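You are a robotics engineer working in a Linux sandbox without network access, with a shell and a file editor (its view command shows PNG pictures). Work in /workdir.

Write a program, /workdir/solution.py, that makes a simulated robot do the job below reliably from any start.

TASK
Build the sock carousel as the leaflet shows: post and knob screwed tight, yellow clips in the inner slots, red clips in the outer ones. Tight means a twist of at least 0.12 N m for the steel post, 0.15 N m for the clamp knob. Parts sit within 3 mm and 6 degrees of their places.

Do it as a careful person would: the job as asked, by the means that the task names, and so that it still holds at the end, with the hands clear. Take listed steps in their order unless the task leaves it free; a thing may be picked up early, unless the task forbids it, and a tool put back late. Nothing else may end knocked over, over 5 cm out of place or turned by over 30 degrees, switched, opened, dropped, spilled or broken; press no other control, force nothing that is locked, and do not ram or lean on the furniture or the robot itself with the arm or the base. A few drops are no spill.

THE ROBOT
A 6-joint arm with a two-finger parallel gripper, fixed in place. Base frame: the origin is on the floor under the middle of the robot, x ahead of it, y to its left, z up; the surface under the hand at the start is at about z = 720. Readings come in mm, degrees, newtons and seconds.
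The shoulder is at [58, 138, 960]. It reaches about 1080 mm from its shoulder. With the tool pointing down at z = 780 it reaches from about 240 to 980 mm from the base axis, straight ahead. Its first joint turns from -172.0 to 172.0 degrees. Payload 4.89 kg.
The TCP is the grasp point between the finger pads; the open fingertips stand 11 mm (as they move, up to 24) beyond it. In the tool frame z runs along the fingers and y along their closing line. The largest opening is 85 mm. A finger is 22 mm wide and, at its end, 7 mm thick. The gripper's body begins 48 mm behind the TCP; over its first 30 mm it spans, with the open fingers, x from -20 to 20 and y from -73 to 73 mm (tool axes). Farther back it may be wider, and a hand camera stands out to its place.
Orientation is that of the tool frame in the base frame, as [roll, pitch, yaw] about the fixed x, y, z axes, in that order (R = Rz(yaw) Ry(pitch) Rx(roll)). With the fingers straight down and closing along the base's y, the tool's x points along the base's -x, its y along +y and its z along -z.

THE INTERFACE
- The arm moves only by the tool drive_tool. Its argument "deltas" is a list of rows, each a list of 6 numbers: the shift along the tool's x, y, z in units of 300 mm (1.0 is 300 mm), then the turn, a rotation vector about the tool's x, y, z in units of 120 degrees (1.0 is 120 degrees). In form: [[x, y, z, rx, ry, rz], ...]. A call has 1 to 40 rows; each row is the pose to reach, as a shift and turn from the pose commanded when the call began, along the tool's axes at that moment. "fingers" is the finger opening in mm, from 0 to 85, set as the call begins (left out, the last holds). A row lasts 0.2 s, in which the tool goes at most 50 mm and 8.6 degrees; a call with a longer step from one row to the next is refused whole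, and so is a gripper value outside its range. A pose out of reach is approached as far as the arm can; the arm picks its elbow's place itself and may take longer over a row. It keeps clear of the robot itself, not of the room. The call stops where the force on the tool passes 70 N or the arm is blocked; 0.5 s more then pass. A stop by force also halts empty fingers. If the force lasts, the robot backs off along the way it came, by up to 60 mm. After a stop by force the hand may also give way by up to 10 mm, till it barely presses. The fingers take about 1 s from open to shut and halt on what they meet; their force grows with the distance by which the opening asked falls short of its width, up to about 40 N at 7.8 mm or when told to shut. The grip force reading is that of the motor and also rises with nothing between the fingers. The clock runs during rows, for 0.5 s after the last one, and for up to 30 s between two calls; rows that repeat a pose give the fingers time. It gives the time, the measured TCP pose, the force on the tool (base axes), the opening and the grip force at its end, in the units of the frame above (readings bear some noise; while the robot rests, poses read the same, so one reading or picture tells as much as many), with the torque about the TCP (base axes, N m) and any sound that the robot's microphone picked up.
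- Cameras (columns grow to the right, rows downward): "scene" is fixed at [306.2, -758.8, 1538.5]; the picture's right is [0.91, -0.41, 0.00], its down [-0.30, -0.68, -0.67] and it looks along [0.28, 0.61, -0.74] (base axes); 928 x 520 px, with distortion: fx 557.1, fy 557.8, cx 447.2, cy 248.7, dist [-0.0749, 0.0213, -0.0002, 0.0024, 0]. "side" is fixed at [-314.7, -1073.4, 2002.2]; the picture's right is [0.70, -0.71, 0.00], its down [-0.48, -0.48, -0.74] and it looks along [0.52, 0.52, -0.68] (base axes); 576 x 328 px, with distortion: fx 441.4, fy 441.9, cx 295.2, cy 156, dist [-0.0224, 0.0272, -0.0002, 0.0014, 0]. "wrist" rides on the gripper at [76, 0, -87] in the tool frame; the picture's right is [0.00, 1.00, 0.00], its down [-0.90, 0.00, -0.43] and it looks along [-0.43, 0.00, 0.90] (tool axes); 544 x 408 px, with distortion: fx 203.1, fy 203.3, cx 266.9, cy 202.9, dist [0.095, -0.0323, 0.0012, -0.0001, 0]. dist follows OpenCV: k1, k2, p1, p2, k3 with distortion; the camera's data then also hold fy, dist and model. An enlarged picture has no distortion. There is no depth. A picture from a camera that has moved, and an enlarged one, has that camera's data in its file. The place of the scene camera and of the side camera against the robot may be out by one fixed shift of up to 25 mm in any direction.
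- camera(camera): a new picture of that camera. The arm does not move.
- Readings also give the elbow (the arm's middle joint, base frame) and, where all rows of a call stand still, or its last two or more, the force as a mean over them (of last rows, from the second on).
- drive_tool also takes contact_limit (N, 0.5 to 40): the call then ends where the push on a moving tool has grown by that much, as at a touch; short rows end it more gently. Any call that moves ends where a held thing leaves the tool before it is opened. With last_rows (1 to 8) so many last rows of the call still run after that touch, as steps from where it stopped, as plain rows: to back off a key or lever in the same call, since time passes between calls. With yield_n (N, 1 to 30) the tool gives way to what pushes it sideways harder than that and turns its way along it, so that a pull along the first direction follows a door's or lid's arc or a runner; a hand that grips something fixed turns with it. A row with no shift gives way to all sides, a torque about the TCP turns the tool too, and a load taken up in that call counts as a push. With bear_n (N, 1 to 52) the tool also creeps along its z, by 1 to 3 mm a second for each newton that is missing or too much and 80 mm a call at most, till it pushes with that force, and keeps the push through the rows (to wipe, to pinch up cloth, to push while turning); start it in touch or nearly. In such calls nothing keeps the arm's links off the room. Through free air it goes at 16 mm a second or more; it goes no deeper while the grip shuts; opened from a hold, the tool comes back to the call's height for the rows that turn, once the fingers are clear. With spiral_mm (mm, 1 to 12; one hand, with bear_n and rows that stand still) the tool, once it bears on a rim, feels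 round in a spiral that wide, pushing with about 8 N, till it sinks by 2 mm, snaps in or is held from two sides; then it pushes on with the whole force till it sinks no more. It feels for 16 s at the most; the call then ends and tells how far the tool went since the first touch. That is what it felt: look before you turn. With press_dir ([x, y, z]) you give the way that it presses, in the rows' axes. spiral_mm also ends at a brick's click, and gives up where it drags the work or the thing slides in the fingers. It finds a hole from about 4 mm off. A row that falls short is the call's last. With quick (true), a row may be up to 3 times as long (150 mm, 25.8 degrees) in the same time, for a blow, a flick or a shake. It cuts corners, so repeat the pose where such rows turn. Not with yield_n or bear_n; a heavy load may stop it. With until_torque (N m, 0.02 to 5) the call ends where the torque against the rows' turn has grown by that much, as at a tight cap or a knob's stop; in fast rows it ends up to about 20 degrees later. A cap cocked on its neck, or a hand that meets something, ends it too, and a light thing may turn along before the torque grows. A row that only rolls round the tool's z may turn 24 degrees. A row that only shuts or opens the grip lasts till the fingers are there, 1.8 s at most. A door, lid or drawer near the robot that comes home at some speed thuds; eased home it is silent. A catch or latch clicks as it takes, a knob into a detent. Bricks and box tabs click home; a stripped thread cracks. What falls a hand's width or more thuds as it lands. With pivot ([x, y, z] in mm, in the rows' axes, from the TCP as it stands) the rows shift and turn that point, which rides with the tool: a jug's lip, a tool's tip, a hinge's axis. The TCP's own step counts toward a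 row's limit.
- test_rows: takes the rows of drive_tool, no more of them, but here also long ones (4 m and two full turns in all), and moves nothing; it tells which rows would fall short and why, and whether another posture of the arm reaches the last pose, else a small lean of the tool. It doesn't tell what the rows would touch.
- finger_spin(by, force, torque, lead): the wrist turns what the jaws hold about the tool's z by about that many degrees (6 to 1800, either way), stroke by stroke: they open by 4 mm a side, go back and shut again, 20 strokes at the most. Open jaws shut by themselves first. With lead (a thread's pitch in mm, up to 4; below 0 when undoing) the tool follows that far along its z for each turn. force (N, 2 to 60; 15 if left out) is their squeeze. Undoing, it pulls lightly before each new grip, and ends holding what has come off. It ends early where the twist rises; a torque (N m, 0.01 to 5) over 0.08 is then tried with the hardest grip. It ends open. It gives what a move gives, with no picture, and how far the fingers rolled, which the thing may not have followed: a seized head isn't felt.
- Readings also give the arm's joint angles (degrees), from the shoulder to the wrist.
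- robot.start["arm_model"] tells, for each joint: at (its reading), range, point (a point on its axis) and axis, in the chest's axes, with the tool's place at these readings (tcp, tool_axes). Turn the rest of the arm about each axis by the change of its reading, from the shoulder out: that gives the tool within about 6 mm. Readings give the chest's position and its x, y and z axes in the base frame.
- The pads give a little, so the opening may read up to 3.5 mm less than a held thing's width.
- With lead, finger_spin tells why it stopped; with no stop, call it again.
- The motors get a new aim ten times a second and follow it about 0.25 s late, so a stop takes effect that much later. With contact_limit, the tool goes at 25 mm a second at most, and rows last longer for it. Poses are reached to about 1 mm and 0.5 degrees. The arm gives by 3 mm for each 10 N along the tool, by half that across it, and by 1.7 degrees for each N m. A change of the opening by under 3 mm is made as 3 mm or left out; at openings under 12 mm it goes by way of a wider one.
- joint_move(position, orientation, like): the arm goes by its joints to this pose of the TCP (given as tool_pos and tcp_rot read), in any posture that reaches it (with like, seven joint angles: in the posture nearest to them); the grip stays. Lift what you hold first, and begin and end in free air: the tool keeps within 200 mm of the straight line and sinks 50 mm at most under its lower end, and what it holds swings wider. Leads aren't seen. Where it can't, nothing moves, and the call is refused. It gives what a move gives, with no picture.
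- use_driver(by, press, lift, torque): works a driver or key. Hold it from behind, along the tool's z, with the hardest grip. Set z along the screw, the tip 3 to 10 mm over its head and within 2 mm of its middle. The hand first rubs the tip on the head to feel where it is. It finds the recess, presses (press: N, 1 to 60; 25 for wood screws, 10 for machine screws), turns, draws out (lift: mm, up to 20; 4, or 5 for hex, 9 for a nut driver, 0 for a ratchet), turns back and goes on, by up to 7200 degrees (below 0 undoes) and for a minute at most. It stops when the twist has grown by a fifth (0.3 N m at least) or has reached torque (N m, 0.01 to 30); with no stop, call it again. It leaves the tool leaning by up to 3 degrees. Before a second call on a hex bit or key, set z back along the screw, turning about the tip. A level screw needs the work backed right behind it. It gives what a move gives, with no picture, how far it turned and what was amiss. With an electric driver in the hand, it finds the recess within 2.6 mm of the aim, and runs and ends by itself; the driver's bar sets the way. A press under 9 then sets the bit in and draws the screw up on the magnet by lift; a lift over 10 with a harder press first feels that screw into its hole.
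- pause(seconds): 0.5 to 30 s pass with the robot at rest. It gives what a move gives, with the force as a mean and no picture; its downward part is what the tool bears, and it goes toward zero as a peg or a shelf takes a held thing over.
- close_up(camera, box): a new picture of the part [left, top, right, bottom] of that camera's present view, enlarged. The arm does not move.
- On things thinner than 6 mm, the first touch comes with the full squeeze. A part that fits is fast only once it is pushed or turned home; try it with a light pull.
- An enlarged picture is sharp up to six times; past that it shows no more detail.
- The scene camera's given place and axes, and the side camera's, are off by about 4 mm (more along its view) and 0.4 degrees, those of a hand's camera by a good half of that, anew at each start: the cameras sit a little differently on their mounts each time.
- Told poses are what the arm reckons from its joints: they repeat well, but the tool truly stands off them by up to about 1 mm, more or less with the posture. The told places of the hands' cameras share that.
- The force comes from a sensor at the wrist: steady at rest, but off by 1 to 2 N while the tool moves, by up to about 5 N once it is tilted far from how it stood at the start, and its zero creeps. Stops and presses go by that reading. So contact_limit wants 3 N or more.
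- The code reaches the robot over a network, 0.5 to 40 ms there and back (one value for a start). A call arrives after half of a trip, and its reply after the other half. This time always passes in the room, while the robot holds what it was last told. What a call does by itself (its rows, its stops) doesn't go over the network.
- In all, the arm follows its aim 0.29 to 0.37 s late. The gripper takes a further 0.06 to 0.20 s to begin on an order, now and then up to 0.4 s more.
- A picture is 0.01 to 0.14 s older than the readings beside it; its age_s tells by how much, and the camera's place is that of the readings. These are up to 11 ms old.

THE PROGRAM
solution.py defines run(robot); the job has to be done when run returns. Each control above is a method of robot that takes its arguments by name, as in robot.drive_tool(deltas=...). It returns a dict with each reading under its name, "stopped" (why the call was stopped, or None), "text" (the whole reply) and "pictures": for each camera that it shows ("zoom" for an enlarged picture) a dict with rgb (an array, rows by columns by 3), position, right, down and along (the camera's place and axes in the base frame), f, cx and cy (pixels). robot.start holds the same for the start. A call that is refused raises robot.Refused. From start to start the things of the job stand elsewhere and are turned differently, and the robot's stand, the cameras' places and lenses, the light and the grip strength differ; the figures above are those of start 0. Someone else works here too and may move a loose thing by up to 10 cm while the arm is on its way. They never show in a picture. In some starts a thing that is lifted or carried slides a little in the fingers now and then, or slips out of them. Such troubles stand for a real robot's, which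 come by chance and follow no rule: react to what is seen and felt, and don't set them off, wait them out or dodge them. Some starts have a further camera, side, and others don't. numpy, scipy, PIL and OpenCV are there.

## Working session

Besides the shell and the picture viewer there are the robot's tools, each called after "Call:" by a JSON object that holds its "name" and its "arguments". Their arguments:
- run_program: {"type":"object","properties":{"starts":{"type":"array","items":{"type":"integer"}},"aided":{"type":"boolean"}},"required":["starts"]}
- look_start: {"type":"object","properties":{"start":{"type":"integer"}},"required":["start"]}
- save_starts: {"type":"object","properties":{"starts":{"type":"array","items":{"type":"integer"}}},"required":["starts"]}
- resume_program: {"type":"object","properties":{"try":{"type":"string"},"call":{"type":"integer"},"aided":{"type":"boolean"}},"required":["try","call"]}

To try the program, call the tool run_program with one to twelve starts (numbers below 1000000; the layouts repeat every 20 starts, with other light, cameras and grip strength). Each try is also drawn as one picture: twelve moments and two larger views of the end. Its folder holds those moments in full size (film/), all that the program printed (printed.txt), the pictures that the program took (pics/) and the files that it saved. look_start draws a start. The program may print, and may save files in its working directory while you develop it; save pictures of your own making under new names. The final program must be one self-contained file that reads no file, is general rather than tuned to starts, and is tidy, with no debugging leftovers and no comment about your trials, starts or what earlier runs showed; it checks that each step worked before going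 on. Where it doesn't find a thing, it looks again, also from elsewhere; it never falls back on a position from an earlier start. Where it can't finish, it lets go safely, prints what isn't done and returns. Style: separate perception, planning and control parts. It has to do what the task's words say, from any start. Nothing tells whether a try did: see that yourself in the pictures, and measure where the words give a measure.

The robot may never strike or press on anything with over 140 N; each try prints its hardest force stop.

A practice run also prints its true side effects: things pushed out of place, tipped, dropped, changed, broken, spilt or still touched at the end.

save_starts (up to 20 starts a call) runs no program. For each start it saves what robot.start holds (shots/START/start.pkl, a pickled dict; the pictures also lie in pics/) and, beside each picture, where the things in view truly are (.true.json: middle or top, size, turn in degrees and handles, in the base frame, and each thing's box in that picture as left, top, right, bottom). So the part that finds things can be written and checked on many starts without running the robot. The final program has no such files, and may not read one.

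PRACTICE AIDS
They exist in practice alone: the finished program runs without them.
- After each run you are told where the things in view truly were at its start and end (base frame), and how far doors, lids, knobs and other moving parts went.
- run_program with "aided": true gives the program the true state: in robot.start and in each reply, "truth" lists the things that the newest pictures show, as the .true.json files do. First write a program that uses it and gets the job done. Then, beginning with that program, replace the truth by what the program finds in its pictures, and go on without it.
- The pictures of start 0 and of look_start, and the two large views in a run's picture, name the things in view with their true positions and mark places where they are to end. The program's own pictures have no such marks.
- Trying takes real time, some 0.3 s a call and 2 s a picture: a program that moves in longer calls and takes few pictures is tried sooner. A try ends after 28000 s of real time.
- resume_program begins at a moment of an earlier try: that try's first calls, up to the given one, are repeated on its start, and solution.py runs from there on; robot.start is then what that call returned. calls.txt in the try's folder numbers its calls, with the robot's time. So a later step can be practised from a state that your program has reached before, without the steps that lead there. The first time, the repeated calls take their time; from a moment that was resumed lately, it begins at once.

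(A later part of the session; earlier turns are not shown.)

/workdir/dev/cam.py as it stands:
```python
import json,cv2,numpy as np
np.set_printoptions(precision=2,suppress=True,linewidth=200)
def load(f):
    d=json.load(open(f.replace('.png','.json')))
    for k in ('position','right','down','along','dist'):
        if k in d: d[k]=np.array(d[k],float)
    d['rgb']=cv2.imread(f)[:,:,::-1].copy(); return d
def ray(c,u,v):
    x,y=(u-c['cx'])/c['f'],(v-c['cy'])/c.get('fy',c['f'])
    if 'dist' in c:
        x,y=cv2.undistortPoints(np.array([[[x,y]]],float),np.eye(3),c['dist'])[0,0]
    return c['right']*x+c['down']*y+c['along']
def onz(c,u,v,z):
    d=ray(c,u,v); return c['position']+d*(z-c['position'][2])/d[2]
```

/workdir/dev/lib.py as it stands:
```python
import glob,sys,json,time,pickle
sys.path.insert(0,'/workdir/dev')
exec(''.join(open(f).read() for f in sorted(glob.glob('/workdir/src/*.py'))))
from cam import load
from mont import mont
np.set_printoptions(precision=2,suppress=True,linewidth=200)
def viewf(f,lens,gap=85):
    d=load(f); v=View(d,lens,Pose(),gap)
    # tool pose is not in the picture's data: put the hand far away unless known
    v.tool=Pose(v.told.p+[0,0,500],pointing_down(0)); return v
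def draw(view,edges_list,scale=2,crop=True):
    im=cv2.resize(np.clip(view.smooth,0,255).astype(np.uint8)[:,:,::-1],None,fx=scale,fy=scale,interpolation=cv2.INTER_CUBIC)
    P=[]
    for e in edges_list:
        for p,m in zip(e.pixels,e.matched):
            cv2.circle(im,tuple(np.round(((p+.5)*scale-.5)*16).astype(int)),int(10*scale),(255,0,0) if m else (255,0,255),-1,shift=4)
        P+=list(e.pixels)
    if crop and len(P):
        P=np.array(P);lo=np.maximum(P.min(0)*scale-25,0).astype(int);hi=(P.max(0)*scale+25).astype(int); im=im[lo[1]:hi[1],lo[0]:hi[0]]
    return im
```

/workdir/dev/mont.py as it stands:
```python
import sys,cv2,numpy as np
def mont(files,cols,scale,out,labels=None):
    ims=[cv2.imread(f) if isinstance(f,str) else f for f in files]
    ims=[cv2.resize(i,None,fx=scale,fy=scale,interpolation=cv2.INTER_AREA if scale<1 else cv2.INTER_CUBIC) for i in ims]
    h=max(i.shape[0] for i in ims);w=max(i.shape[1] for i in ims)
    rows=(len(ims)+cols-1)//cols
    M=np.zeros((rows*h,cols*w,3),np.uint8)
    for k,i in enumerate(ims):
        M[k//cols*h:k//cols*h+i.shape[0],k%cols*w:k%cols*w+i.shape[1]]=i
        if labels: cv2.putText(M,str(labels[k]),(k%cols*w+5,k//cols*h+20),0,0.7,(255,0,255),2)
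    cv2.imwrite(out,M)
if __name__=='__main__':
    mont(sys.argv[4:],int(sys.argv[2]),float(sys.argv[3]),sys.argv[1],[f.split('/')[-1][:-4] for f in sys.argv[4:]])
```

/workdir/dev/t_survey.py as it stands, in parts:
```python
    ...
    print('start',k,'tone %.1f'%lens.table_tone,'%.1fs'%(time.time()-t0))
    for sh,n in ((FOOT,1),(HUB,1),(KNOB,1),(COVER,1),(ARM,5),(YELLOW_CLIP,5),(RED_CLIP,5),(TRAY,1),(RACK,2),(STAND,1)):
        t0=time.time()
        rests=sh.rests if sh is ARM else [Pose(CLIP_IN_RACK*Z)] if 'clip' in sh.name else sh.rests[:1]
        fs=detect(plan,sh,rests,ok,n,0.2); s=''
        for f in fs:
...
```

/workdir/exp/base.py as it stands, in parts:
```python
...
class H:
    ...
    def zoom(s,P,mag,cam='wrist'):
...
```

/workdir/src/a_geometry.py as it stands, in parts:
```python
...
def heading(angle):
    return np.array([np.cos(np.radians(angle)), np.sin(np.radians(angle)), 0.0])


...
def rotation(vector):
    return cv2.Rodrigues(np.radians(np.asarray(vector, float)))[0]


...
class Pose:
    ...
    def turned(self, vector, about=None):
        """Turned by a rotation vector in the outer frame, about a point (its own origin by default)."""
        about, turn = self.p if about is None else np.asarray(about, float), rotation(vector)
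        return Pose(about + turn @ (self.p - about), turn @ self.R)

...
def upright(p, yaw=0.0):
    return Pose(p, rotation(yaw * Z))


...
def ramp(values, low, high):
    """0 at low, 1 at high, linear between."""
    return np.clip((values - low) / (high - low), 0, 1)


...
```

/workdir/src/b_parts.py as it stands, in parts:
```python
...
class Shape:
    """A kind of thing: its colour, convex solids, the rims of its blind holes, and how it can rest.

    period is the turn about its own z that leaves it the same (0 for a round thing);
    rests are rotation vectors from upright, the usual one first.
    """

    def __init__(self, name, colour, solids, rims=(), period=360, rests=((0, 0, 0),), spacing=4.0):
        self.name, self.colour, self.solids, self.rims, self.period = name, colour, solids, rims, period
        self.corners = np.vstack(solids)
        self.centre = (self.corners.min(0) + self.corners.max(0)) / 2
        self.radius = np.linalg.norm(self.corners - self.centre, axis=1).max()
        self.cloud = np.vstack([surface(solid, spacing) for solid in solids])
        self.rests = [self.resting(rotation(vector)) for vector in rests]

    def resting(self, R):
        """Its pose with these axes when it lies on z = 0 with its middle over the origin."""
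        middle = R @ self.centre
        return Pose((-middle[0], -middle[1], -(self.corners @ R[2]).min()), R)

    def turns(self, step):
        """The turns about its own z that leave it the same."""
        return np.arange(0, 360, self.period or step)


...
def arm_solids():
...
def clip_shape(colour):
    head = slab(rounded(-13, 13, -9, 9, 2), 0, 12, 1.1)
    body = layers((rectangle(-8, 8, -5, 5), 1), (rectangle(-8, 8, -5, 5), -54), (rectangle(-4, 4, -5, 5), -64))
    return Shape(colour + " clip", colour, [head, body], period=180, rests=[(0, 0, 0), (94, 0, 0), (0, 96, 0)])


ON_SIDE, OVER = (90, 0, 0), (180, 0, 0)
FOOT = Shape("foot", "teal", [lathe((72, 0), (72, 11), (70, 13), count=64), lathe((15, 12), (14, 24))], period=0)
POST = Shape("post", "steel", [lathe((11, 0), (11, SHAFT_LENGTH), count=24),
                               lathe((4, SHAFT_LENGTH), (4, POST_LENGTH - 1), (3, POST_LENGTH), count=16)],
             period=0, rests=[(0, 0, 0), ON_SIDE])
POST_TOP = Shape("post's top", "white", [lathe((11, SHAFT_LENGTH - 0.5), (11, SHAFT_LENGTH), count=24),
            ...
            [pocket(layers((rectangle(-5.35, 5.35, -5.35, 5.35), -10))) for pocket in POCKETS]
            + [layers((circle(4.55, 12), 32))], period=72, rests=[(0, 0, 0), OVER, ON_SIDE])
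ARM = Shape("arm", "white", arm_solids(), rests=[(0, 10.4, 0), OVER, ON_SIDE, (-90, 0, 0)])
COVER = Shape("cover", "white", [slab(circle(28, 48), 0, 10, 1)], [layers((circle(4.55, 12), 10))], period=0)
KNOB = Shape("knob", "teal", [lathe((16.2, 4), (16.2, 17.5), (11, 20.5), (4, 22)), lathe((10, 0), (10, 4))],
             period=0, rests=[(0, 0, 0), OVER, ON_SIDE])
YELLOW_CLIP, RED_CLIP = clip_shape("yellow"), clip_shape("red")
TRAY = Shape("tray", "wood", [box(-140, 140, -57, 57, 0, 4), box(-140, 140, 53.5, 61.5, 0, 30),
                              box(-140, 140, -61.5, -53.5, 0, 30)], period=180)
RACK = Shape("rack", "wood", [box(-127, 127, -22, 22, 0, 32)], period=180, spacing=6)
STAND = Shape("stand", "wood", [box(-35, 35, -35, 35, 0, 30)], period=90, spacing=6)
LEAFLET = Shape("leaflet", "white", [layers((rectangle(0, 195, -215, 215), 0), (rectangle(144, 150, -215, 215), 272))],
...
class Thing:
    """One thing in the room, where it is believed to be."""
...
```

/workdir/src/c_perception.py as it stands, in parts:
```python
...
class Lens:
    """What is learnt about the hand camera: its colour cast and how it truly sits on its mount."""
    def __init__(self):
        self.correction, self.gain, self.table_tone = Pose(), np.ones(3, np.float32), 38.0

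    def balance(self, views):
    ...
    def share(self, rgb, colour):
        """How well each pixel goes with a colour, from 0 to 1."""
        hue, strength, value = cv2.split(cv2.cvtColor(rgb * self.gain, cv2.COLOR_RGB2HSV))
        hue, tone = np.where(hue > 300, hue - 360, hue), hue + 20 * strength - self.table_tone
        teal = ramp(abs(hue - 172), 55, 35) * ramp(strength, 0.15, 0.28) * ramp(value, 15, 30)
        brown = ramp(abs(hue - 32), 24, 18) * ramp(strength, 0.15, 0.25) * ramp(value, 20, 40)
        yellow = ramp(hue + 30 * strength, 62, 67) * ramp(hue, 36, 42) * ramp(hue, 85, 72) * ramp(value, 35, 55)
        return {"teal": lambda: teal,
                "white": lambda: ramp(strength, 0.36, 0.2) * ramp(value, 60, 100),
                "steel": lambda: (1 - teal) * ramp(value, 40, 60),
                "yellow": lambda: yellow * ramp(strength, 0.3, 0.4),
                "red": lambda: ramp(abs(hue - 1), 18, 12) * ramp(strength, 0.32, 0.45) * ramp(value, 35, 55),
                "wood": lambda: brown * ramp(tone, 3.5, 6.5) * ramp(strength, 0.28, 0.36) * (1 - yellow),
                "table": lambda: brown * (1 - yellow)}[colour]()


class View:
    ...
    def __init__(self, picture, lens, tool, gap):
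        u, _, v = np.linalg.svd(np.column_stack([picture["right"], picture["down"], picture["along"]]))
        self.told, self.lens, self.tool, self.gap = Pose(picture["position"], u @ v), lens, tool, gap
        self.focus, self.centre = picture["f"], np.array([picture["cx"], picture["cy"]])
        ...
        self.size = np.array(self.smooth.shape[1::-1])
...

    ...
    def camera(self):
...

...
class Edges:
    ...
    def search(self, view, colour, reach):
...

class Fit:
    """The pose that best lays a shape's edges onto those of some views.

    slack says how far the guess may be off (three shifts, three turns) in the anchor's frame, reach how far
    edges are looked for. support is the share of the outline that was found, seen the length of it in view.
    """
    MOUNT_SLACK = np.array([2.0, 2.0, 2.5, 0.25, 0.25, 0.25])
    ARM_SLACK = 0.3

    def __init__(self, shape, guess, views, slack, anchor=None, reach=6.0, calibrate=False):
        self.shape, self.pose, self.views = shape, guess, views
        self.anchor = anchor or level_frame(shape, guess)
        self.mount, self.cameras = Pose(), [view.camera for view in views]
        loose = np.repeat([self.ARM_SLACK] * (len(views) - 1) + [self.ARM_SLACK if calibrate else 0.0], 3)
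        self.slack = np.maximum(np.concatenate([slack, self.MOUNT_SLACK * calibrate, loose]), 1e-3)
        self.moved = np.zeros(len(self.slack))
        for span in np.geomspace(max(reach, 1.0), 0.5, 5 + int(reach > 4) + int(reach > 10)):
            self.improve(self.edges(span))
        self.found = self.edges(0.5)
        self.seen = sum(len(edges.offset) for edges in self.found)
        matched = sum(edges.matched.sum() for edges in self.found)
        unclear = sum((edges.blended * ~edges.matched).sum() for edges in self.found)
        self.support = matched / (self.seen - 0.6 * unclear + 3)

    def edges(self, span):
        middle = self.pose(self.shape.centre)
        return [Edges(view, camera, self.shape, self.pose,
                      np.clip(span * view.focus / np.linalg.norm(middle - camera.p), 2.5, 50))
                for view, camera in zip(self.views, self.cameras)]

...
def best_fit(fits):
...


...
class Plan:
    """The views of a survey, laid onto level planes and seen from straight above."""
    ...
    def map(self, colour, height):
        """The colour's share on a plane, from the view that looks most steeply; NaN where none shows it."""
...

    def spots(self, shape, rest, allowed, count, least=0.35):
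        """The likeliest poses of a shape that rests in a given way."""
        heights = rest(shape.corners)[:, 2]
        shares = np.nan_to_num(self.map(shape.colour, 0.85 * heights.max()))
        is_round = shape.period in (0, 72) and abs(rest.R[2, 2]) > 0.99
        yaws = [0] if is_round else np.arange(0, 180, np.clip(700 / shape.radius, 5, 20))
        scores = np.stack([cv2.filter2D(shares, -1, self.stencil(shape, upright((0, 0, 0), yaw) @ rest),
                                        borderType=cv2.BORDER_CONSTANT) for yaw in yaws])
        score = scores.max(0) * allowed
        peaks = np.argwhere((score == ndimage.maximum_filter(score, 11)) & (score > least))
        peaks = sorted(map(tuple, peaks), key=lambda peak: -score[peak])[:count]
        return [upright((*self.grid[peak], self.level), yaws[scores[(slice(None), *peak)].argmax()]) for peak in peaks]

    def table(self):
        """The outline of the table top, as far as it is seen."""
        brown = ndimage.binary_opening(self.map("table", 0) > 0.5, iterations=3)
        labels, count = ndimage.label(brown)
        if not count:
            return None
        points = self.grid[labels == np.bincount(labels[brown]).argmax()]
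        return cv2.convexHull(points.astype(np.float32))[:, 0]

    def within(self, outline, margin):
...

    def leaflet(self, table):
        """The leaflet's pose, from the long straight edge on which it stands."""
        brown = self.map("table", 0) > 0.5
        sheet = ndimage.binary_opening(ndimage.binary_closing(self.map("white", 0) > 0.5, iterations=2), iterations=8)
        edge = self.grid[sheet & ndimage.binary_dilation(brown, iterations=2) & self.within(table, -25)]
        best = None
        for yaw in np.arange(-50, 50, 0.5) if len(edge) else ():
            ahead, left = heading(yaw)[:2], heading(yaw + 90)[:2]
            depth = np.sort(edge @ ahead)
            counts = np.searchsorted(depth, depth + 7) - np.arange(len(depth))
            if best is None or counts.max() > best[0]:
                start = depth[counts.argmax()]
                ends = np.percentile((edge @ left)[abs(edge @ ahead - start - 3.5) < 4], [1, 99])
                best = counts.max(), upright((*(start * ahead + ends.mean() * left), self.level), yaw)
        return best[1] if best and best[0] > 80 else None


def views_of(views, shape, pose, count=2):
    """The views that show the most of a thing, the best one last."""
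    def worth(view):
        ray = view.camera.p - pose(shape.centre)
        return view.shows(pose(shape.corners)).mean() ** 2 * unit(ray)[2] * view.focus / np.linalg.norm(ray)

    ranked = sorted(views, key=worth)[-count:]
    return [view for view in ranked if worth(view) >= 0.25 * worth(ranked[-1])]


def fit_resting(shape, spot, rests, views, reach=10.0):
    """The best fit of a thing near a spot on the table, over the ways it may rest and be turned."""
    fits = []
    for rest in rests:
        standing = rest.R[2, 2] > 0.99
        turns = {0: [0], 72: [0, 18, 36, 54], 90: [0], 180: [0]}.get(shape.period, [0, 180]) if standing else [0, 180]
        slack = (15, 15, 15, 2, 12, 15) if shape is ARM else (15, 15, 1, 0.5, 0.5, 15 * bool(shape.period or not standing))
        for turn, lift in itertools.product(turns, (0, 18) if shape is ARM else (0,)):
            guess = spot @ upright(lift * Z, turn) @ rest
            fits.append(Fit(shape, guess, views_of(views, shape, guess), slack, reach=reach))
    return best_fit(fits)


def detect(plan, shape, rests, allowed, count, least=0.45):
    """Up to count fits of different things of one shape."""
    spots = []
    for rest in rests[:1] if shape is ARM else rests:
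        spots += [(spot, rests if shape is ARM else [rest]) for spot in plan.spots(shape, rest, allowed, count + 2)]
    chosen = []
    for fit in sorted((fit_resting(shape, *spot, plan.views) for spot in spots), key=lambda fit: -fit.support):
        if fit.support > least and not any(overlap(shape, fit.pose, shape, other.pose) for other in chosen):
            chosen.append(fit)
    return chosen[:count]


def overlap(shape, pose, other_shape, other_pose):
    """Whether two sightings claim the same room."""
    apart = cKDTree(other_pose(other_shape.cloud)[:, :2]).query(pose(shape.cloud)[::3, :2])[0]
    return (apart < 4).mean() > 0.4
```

View /tmp/v/a.png

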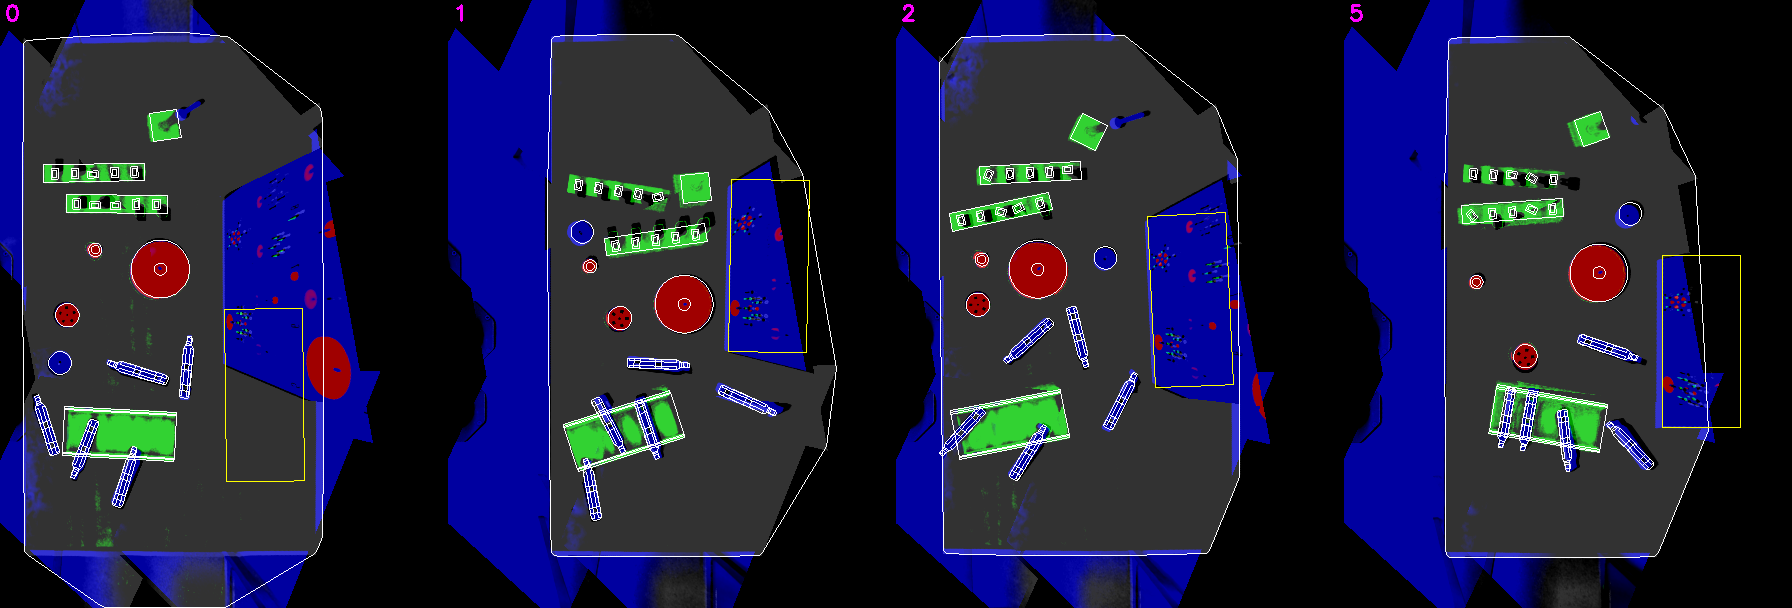

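```bash
cd /workdir; python3 - <<'E'
import re
p='src/c_perception.py'; s=open(p).read()
s=s.replace('''"table": lambda: brown * (1 - yellow)}[colour]()''','''"table": lambda: brown * ramp(strength, 0.26, 0.36) * (1 - yellow)}[colour]()''')
s=s.replace('''        brown = ndimage.binary_opening(self.map("table", 0) > 0.5, iterations=3)''','''        brown = ndimage.binary_opening(self.map("table", 0) > 0.5, iterations=6)''')
a=s.index('    def leaflet(self, table):'); b=s.index('def views_of')
s=s[:a]+'''    def leaflet(self, table):
        """The leaflet's pose, from the long straight edge on which it stands."""
        brown = self.map("table", 0) > 0.5
        sheet = ndimage.binary_opening(ndimage.binary_closing(self.map("white", 0) > 0.5, iterations=2), iterations=8)
        edge = self.grid[sheet & ndimage.binary_dilation(brown, iterations=2) & self.within(table, -25)]
        best = 80, None
        for yaw in np.arange(-50, 50, 0.5):
            local = edge @ rotation(yaw * Z)[:2, :2]
            depth = densest(local[:, 0], 7)
            row = local[abs(local[:, 0] - depth) < 3.6, 1]
            row = row[abs(row - densest(row, 440)) < 221]
            if len(row) > best[0]:
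                middle = depth * heading(yaw) + np.percentile(row, [1, 99]).mean() * heading(yaw + 90)
                best = len(row), upright(middle + self.level * Z, yaw)
        return best[1]


def densest(values, width):
    """The middle of the window that holds the most values."""
    values = np.sort(values)
    if not len(values):
        return 0.0
    return values[np.argmax(np.searchsorted(values, values + width) - np.arange(len(values)))] + width / 2


'''+s[b:]
a=s.index('def fit_resting'); 
s=s[:a]+'''def fit_resting(shape, spot, rests, views, reach=10.0):
    """The best fit of a thing near a spot on the table, over the ways it may rest and be turned."""
    slack = (15, 15, 15, 2, 12, 15) if shape is ARM else (15, 15, 1, 0.5, 0.5, 15)
    lifts = (0, 18) if shape is ARM else (0,)
    fits = []
    for rest, lift in itertools.product(rests, lifts):
        for turn in shape.trials if rest.tilt < 15 else (0, 90, 180, 270) if shape.radius < 45 else (0, 180):
            guess = spot @ upright(lift * Z, turn) @ rest
            fits.append(Fit(shape, guess, views_of(views, shape, guess), slack, reach=reach))
    return best_fit(fits)


def detect(plan, shape, rests, allowed, count, known=(), least=0.45):
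    """Up to count fits of different things of one shape, none of them where a known thing of that colour is."""
    taken = [thing for thing in known if thing.shape.colour == shape.colour]
    spots = [(spot, rests if shape is ARM else [rest]) for rest in (rests[:1] if shape is ARM else rests)
             for spot in plan.spots(shape, rest, allowed & ~plan.covered(taken), count + 3)]
    chosen = []
    for fit in sorted((fit_resting(shape, *spot, plan.views) for spot in spots), key=lambda fit: -fit.support):
        if fit.support > least and not any(overlap(fit, other) for other in chosen + taken):
            chosen.append(fit)
    return chosen[:count]


def overlap(one, other):
    """Whether two sightings claim the same room."""
    apart = cKDTree(other.pose(other.shape.cloud)).query(one.pose(one.shape.cloud)[::3])[0]
    return (apart < 7).mean() > 0.35
'''
s=s.replace('''    def leaflet(self, table):''','''    def covered(self, things):
        mask = np.zeros(self.grid.shape[:2], np.uint8)
        for thing in things:
            if thing.middle[2] < self.level + 100:
                corners = (thing.pose(thing.shape.corners)[:, :2] - self.grid[0, 0]) / self.CELL
                cv2.fillConvexPoly(mask, cv2.convexHull(np.round(corners).astype(np.int32)), 1)
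        return mask > 0

    def leaflet(self, table):''')
s=s.replace('''        peaks = np.argwhere((score == ndimage.maximum_filter(score, 11)) & (score > least))''','''        apart = int(max(11, 0.5 * shape.radius / self.CELL))
        peaks = np.argwhere((score == ndimage.maximum_filter(score, apart)) & (score > least))''')
s=s.replace("def spots(self, shape, rest, allowed, count, least=0.35)","def spots(self, shape, rest, allowed, count, least=0.25)")
open(p,'w').write(s)
p='src/b_parts.py'; s=open(p).read()
s=s.replace('''    period is the turn about its own z that leaves it the same (0 for a round thing);
    rests are rotation vectors from upright, the usual one first.''','''    period is the turn about its own z that leaves it the same (0 for a round thing), trials the turns that
    look alike from afar; rests are rotation vectors from upright, the usual one first.''')
s=s.replace('''rims=(), period=360, rests=((0, 0, 0),), spacing=4.0):
        self.name, self.colour, self.solids, self.rims, self.period = name, colour, solids, rims, period''','''rims=(), period=0, trials=(0,), rests=((0, 0, 0),), spacing=4.0):
        self.name, self.colour, self.solids, self.rims = name, colour, solids, rims
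        self.period, self.trials = period, trials''')
s=s.replace('''[head, body], period=180, rests=''','''[head, body], period=180, trials=(0, 45, 90, 135),
                 rests=''')
s=s.replace(", period=0)",")").replace("             period=0, rests","             rests")
s=s.replace("period=72, rests","period=72, trials=(0, 18, 36, 54), rests").replace('arm_solids(), rests=','arm_solids(), period=360, trials=(0, 180),\n            rests=')
open(p,'w').write(s)
p='dev/t_survey.py'; s=open(p).read()
s=s.replace("    for sh,n in (","    known=[]\n    for sh,n in (").replace("fs=detect(plan,sh,rests,ok,n,0.2); s=''","fs=detect(plan,sh,rests,ok,n,known,0.15); s=''; known+=[Thing(sh,f.pose) for f in fs]").replace("(KNOB,1),(COVER,1),(ARM,5)","(KNOB,1),(ARM,5),(COVER,1)")
open(p,'w').write(s)
E
python3 dev/t_survey.py 0 1 2 5 9 13 15 18
```

```text
start 0 tone 39.8 2.2s
   foot  [0.86 d6] 0.0s
   hub  [0.96 d3 y-0 t0] 0.7s
   knob  [0.72] 0.0s
   arm  [0.99 d4 y1 t0] [0.98 d3 y0 t0] [0.97 d4 y1 t3] [0.97 d4 y-0 t1] [0.97 d7 y-1 t1] 2.8s
   cover  [0.77 d2] 0.4s
   yellow clip  [0.71 d5 y-1 t0] [0.68 d4 y-0 t0] [0.67 d4 y1 t0] [0.63 d4 y-0 t0] [0.60 d3 y2 t0] 0.7s
   red clip  [0.83] [0.82] [0.72 d4 y-1 t0] [0.71 d4 y3 t0] [0.66 d4 y-0 t0] 0.7s
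   tray  [0.69] 0.5s
   rack  [0.53 d28] [0.48 d28] 0.7s
   stand  [0.70] 0.2s
start 1 tone 37.9 2.1s
   foot  [0.97 d6] 0.0s
   hub  [0.97 d3 y0 t0] 0.7s
   knob  [0.71] 0.0s
   arm  [0.98 d7 y-0 t1] [0.98 d6 y0 t0] [0.97 d5 y-0 t0] [0.97 d4 y-1 t1] [0.97 d4 y-0 t0] 3.1s
   cover  [0.84 d3] 0.5s
   yellow clip  [0.72 d4 y1 t0] [0.68 d3 y2 t0] [0.66 d3 y2 t0] [0.66 d3 y4 t0] [0.64 d3 y-1 t0] 0.7s
   red clip  [0.74 d3 y-0 t0] [0.67 d3 y-1 t0] [0.66] [0.64 d2 y-0 t0] [0.60] 0.7s
   tray  [0.53] 0.5s
   rack  [0.52 d28] [0.48 d28] 0.7s
   stand  [0.60] 0.3s
start 2 tone 38.1 2.1s
   foot  [0.79 d9] 0.0s
   hub  [0.98 d6 y-0 t0] 0.7s
   knob  [0.73] 0.0s
   arm  [0.99 d7 y-0 t1] [0.98 d6 y-0 t0] [0.97 d6 y0 t1] [0.94 d9 y1 t-7] [0.94 d5 y-1 t11] 2.8s
   cover  [0.94 d4] 0.4s
   yellow clip  [0.71 d5 y2 t0] [0.62 d6 y-2 t0] [0.61 d5 y2 t0] [0.58 d5 y3 t0] [0.50 d5 y15 t0] 0.7s
   red clip  [0.84 d5 y-2 t0] [0.71 d5 y-1 t0] [0.67] [0.66] [0.62 d4 y-2 t0] 0.7s
   tray  [0.65] 0.5s
   rack  [0.71 d29] [0.62 d28] 0.7s
   stand  [0.69] 0.2s
start 5 tone 37.9 2.2s
   foot  [0.83 d6] 0.0s
   hub  [0.97 d3 y0 t0] 0.7s
   knob  [0.82] 0.0s
   arm  [0.99 d2 y0 t1] [0.98 d5 y0 t1] [0.97 d2 y1 t-0] [0.97 d10 y-1 t2] [0.96 d8 y1 t-2] 2.9s
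   cover  [0.87 d3] 0.4s
   yellow clip  [0.72 d3 y-1 t0] [0.70 d4 y-1 t0] [0.67 d2 y1 t0] [0.63 d4 y0 t0] [0.56 d4 y1 t0] 0.7s
   red clip  [0.75] [0.75 d3 y-1 t0] [0.72 d3 y-1 t0] [0.68] [0.67 d4 y-0 t0] 0.7s
   tray  [0.46] 0.5s
   rack  [0.65 d28] [0.57 d28] 0.7s
   stand  [0.77] 0.3s
start 9 tone 37.6 2.3s
   foot  [0.97 d8] 0.0s
   hub  [0.91 d1 y-0 t0] 0.8s
   knob  [0.72] 0.0s
   arm  [0.98] [0.97 d3 y-1 t1] [0.96 d2 y0 t1] [0.96 d3 y0 t1] [0.95 d3 y0 t-0] 2.7s
   cover  [0.71 d1] 0.5s
   yellow clip  [0.68 d2 y-0 t0] [0.67 d3 y-2 t0] [0.65 d3 y-1 t0] [0.62 d2 y-1 t0] [0.59 d3 y2 t0] 0.8s
   red clip  [0.89 d3 y-1 t0] [0.71 d3 y0 t0] [0.70] [0.70 d3 y-0 t0] [0.69] 0.7s
   tray  [0.71] 0.5s
   rack  [0.72 d28] [0.51 d29] 0.8s
   stand  [0.74] 0.2s
start 13 tone 38.1 2.2s
   foot  [0.86 d5] 0.0s
   hub  [0.95 d1 y0 t0] 0.6s
   knob  [0.89] 0.0s
   arm  [0.99 d2 y-0 t0] [0.99 d2 y0 t1] [0.98 d2 y-0 t-0] [0.98 d3 y1 t1] [0.94 d6 y-0 t-1] 3.0s
   cover  [0.90 d1] 0.4s
   yellow clip  [0.67 d1 y2 t0] [0.67 d1 y3 t0] [0.66 d1 y1 t0] [0.63 d1 y1 t0] [0.62 d2 y0 t0] 0.7s
   red clip  [0.80 d1 y-0 t0] [0.79 d1 y-1 t0] [0.68 d1 y-1 t0] [0.67] [0.66] 0.7s
   tray  [0.46 d16] 0.5s
   rack  [0.58 d28] [0.23 d30] 0.7s
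   stand  [0.86] 0.3s
start 15 tone 38.1 2.1s
   foot  [0.97 d6] 0.0s
   hub  [0.89 d3 y-0 t0] 0.7s
   knob  [0.73] 0.0s
   arm  [0.98 d1 y0 t-1] [0.98 d7 y0 t4] [0.96 d7 y1 t2] [0.95 d8 y-1 t3] [0.95 d13 y-1 t3] 2.9s
   cover  [0.90 d2] 0.4s
   yellow clip  [0.71 d2 y0 t0] [0.70 d0 y1 t0] [0.67 d1 y-1 t0] [0.63 d1 y-1 t0] [0.63 d1 y0 t0] 0.7s
   red clip  [0.78 d1 y2 t0] [0.73] [0.68] [0.67 d1 y3 t0] [0.67 d1 y1 t0] 0.7s
   tray  [0.70] 0.5s
   rack  [0.59 d27] [0.39 d28] 0.7s
   stand  [0.90] 0.3s
start 18 tone 37.9 2.1s
   foot  [0.97 d7] 0.0s
   hub  [0.96 d2 y-0 t0] 0.7s
   knob  [0.86] 0.0s
   arm  [0.99 d3 y1 t2] [0.97 d3 y0 t0] [0.96 d4 y-0 t0] [0.95 d3 y1 t-1] [0.95 d4 y0 t-2] 2.8s
   cover  [0.93 d2] 0.4s
   yellow clip  [0.68 d2 y0 t0] [0.67 d1 y-2 t0] [0.67 d1 y-1 t0] [0.66 d2 y2 t0] [0.60 d1 y2 t0] 0.7s
   red clip  [0.81] [0.70 d1 y-0 t0] [0.68] [0.59 d1 y-1 t0] [0.57 d1 y-1 t0] 0.6s
   tray  [0.57] 0.5s
   rack  [0.73 d28] [0.34 d27] 0.7s
   stand  [0.52] 0.2s
```

View /tmp/v/a.png

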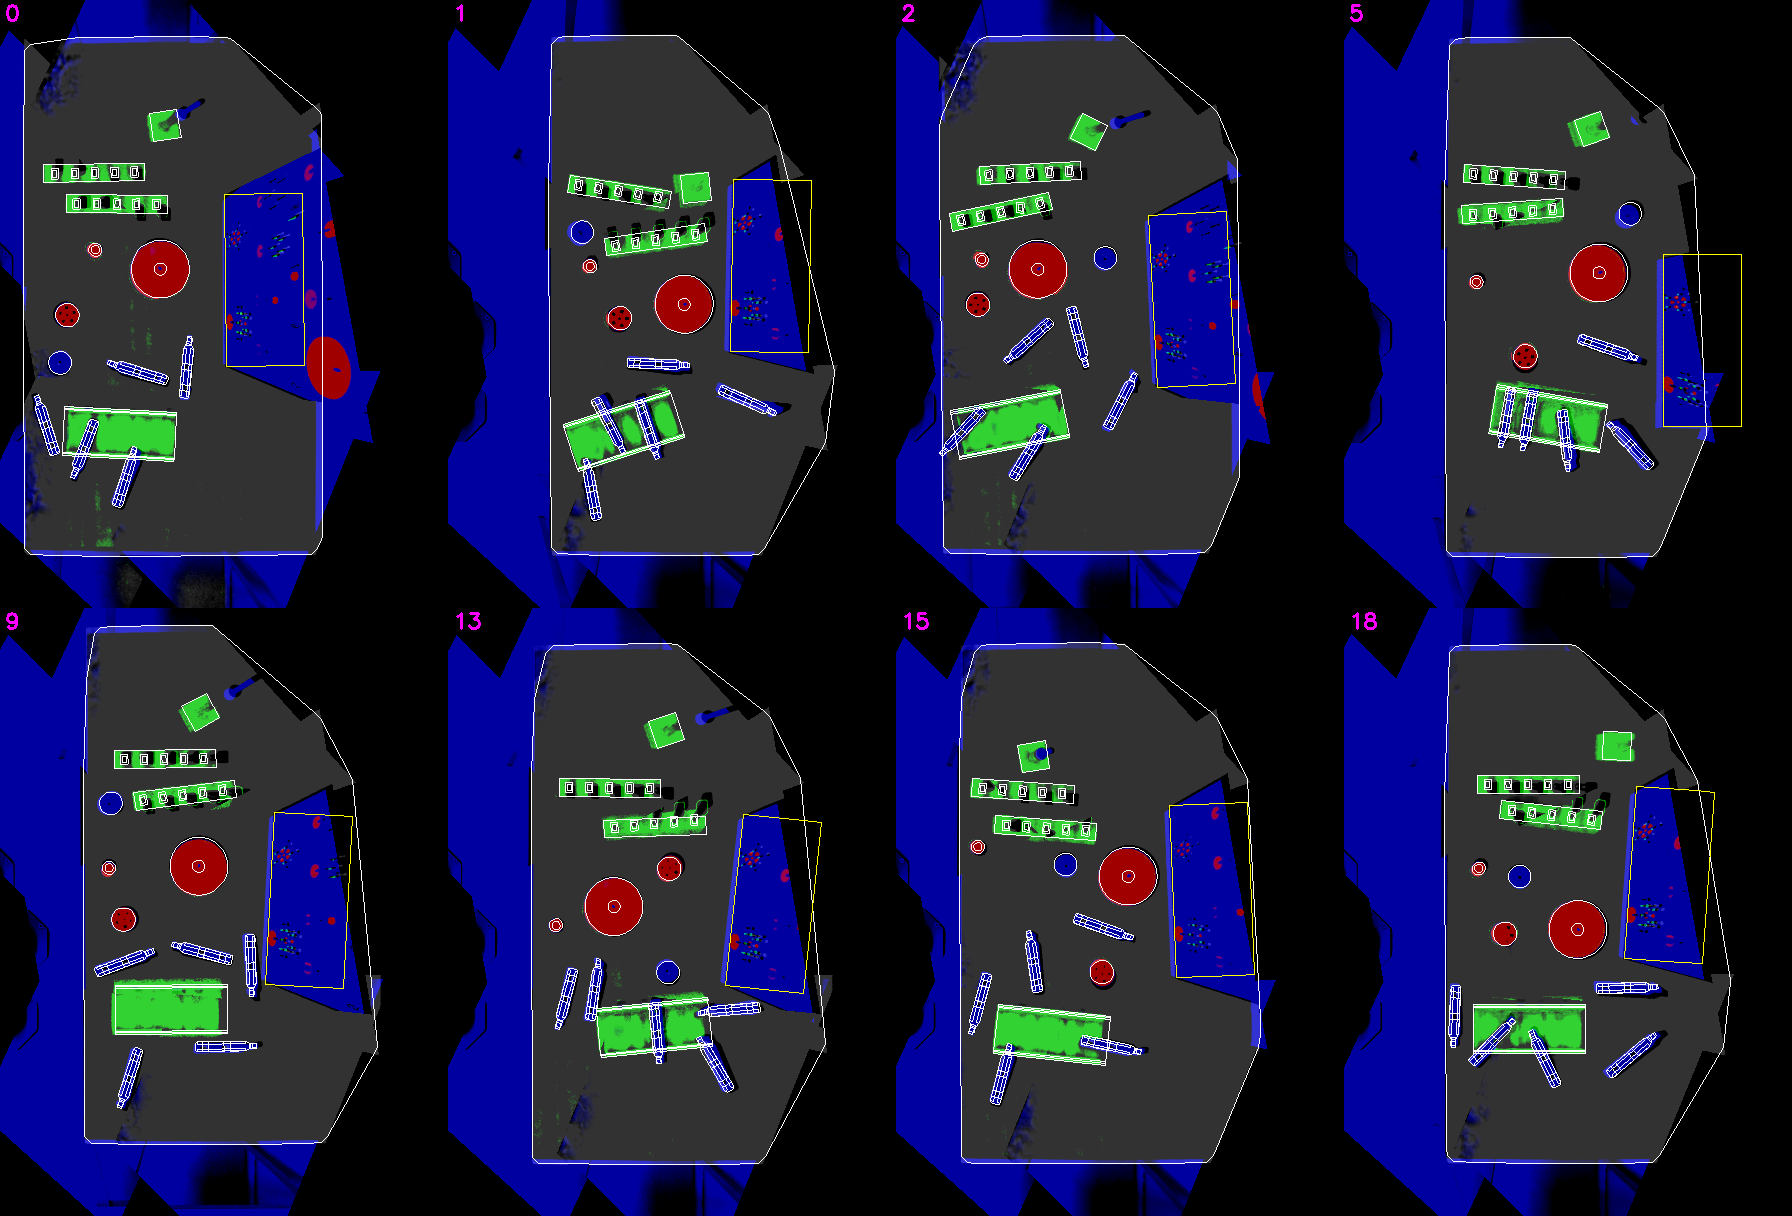

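```bash
cd /workdir; cat > dev/t_dims.py <<'E'
exec(open('/workdir/dev/lib.py').read())
D=[]
for k in (0,2,9,13,15,18):
    lens=Lens(); vs=[viewf(f,lens) for f in sorted(glob.glob(f'/workdir/runs/008_start{k}/pics/*zoom.png'))]
    lens.balance(vs); plan=Plan(vs,720,(780,-130),760); ok=plan.within(plan.table(),30)
    t=detect(plan,TRAY,TRAY.rests,ok,1,(),.1)[0]; r=detect(plan,RACK,RACK.rests,ok,2,[t],.1); s=detect(plan,STAND,STAND.rests,ok,1,[t]+r,.1)[0]
    D.append((vs,t,r,s))
def tray(L,W,H): return Shape('t','wood',[box(-L,L,-W+4,W-4,0,4),box(-L,L,W-8,W,0,H),box(-L,L,-W,-W+8,0,H)],spacing=30)
def blk(L,W,H): return Shape('t','wood',[box(-L,L,-W,W,0,H)],spacing=30)
def sc(sh,f): return Fit(sh,f.pose,f.views,(15,15,1,.5,.5,15),reach=10).support
for L in (130,133,135,137,140): print('tray L',L,np.array([sc(tray(L,61.5,30),d[1]) for d in D]))
for W in (58,60,62,64): print('tray W',W,np.array([sc(tray(135,W,30),d[1]) for d in D]))
for H in (24,27,30,33): print('tray H',H,np.array([sc(tray(135,61.5,H),d[1]) for d in D]))
for L in (122,125,128,131): print('rack L',L,np.array([sc(blk(L,22,32),d[2][0]) for d in D]))
for W in (20,21,22,23): print('rack W',W,np.array([sc(blk(127,W,32),d[2][0]) for d in D]))
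for H in (26,30,34,38): print('rack H',H,np.array([sc(blk(127,22,H),d[2][0]) for d in D]))
for H in (26,30,34,38): print('stand H',H,np.array([sc(blk(35,35,H),d[3]) for d in D]))
ims=[draw(d[1].views[-1],d[1].found[-1:],1) for d in D]
mont(ims,3,1,'/tmp/v/a.png')
E
python3 dev/t_dims.py
```

```text
Traceback (most recent call last):
  File "/workdir/dev/t_dims.py", line 6, in <module>
    t=detect(plan,TRAY,TRAY.rests,ok,1,(),.1)[0]; r=detect(plan,RACK,RACK.rests,ok,2,[t],.1); s=detect(plan,STAND,STAND.rests,ok,1,[t]+r,.1)[0]
                                                    ~~~~~~^^^^^^^^^^^^^^^^^^^^^^^^^^^^^^^^^^
  File "<string>", line 636, in detect
  File "<string>", line 580, in covered
AttributeError: 'Fit' object has no attribute 'middle'
```

View /tmp/v/a.png

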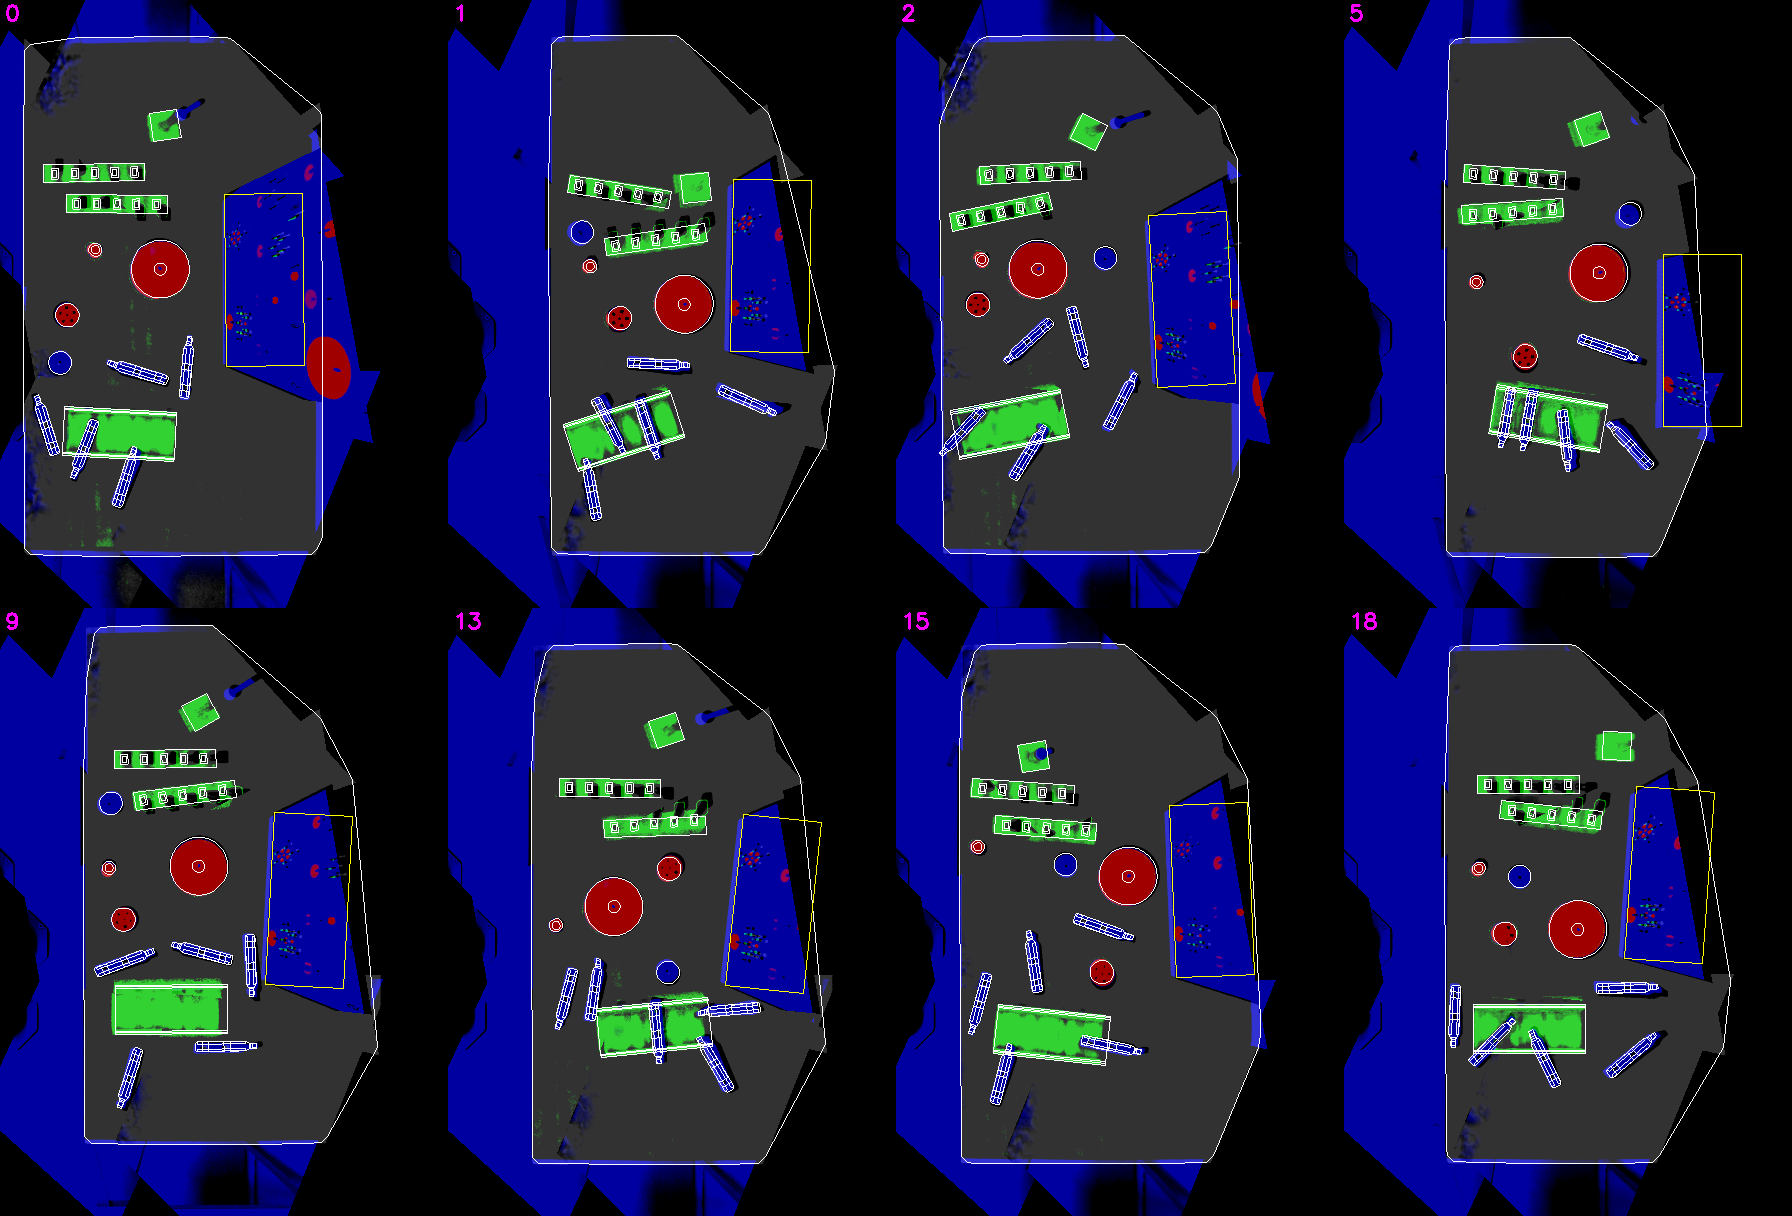

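```bash
cd /workdir; python3 - <<'E'
p='src/c_perception.py'; s=open(p).read()
s=s.replace("class Fit:","class Fit(Thing):").replace("        self.shape, self.pose, self.views = shape, guess, views\n        self.anchor =","        super().__init__(shape, guess)\n        self.views, self.anchor = views,").replace("        middle = self.pose(self.shape.centre)\n        return [Edges","        return [Edges").replace("np.linalg.norm(middle - camera.p), 2.5","np.linalg.norm(self.middle - camera.p), 2.5")
open(p,'w').write(s)
E
python3 dev/t_dims.py
```

```text
tray L 130 [0.85 0.71 0.66 0.55 0.73 0.62]
tray L 133 [0.8  0.69 0.71 0.57 0.72 0.67]
tray L 135 [0.88 0.77 0.78 0.59 0.79 0.67]
tray L 137 [0.88 0.69 0.74 0.47 0.71 0.57]
tray L 140 [0.71 0.65 0.72 0.47 0.69 0.58]
tray W 58 [0.72 0.68 0.78 0.58 0.69 0.85]
tray W 60 [0.78 0.8  0.87 0.6  0.81 0.77]
tray W 62 [0.87 0.62 0.78 0.53 0.77 0.63]
tray W 64 [0.63 0.62 0.72 0.47 0.54 0.57]
tray H 24 [0.88 0.8  0.84 0.6  0.71 0.75]
tray H 27 [0.88 0.8  0.77 0.64 0.81 0.72]
tray H 30 [0.88 0.77 0.78 0.59 0.79 0.67]
tray H 33 [0.88 0.6  0.78 0.53 0.76 0.61]
rack L 122 [0.6  0.69 0.69 0.56 0.61 0.73]
rack L 125 [0.55 0.72 0.75 0.57 0.65 0.7 ]
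rack L 128 [0.52 0.67 0.74 0.57 0.61 0.71]
rack L 131 [0.52 0.69 0.71 0.55 0.6  0.71]
rack W 20 [0.4  0.52 0.48 0.4  0.41 0.59]
rack W 21 [0.52 0.66 0.42 0.6  0.44 0.57]
rack W 22 [0.53 0.7  0.72 0.57 0.6  0.74]
rack W 23 [0.51 0.69 0.6  0.71 0.63 0.7 ]
rack H 26 [0.6  0.67 0.74 0.56 0.58 0.71]
rack H 30 [0.57 0.68 0.74 0.6  0.6  0.73]
rack H 34 [0.61 0.7  0.72 0.63 0.66 0.71]
rack H 38 [0.58 0.58 0.71 0.65 0.61 0.71]
stand H 26 [0.85 0.56 0.81 0.86 0.9  0.82]
stand H 30 [0.7  0.69 0.76 0.86 0.9  0.83]
stand H 34 [0.68 0.57 0.63 0.75 0.72 0.76]
stand H 38 [0.49 0.42 0.57 0.63 0.72 0.47]
```

```bash
cd /workdir; sed -i 's/box(-140, 140, -57, 57, 0, 4), box(-140, 140, 53.5, 61.5, 0, 30)/box(-135, 135, -57, 57, 0, 4), box(-135, 135, 53, 61, 0, 30)/; s/box(-140, 140, -61.5, -53.5, 0, 30)/box(-135, 135, -61, -53, 0, 30)/; s/box(-127, 127, -22, 22, 0, 32)/box(-125, 125, -22.5, 22.5, 0, 32)/; s/box(-35, 35, -35, 35, 0, 30)/box(-35, 35, -35, 35, 0, 28)/' src/b_parts.py
python3 - <<'E'
import re,numpy as np
np.set_printoptions(precision=1,suppress=True,linewidth=200)
for run in ('003','004','009'):
    E=[]
    for l in open(f'/workdir/runs/{run}_start17/printed.txt'):
        m=re.search(r'err \[(.*?)\] \[(.*?)\]',l)
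        if m: E.append([float(x) for x in (m[1]+' '+m[2]).split()])
    E=np.array(E); E=E[np.abs(E).max(1)<3]
    print(run,len(E),'rms',np.sqrt((E**2).mean(0)).round(2).tolist(),'lag1',[round(float(np.corrcoef(E[1:,i],E[:-1,i])[0,1]),2) for i in range(6)],'cumsum sd',np.cumsum(E,0).std(0).round(2).tolist())
E
ls exp; head -c 2500 runs/006_start17/printed.txt
```

```text
003 15 rms [0.41, 0.33, 0.29, 0.09, 0.08, 0.15] lag1 [-0.31, -0.39, 0.28, -0.36, -0.38, -0.12] cumsum sd [0.63, 0.37, 0.65, 0.18, 0.14, 0.14]
004 2 rms [0.07, 0.51, 0.14, 0.2, 0.07, 0.1] lag1 [nan, nan, nan, nan, nan, nan] cumsum sd [0.0, 0.3, 0.1, 0.11, 0.0, 0.05]
009 36 rms [0.42, 0.57, 0.45, 0.11, 0.09, 0.14] lag1 [-0.27, -0.36, -0.32, -0.11, -0.24, -0.05] cumsum sd [0.7, 0.52, 0.74, 0.21, 0.13, 0.18]
base.py
inhand.py
survey.py
go [ 724.9 -104.1  890. ] err [0.4 0.  0.4] [ 0.06  0.13 -0.  ] F [0.6, 0.5, -0.3] T [-0.07, 0.09, 0.01] gap 34.3 0.0 t 145.7 None [] real 3.3
go [ 724.9 -104.1  876. ] err [-0.2  0.4  3.4] [ 0.06  0.13 -0.  ] F [0.2, 0.3, 0.2] T [-0.06, 0.02, 0.02] gap 34.3 0.1 t 147.8 stopped in row 8: the force on the tool changed by as much as was asked; the commanded pose now lies on the row's line, as far along as the tool got [] real 1.7
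go [ 724.7 -103.7  880.9] err [-0.1  0.  -0.5] [0. 0. 0.] F [0.1, 0.5, -0.4] T [-0.07, 0.01, 0.02] gap 34.3 0.1 t 148.7 None [] real 0.8
go [ 724.6 -103.7  880.4] err [ 0.1 -0.7  0.4] [-0.06 -0.13  0.  ] F [1.5, -2.0, 0.1] T [-0.12, 0.07, 0.02] gap 22.0 41.7 t 150.8 None [] real 2.6
Traceback (most recent call last):
  File "solution.py", line 61, in run
    h.zoom(h.p,6,'scene')
    ~~~~~~^^^^^^^^^^^^^^^
  File "solution.py", line 34, in zoom
    c=s.r.start['pictures'][cam]; q=np.array(P,float)-c['position']
      ~~~~~~~~~~~~~~~~~~~~~^^^^^
KeyError: 'scene'
numpy/lib/_function_base_impl.py:3057: RuntimeWarning: Degrees of freedom <= 0 for slice
  c = cov(x, y, rowvar, dtype=dtype)
numpy/lib/_function_base_impl.py:2914: RuntimeWarning: divide by zero encountered in divide
  c *= np.true_divide(1, fact)
numpy/lib/_function_base_impl.py:2914: RuntimeWarning: invalid value encountered in multiply
  c *= np.true_divide(1, fact)
```

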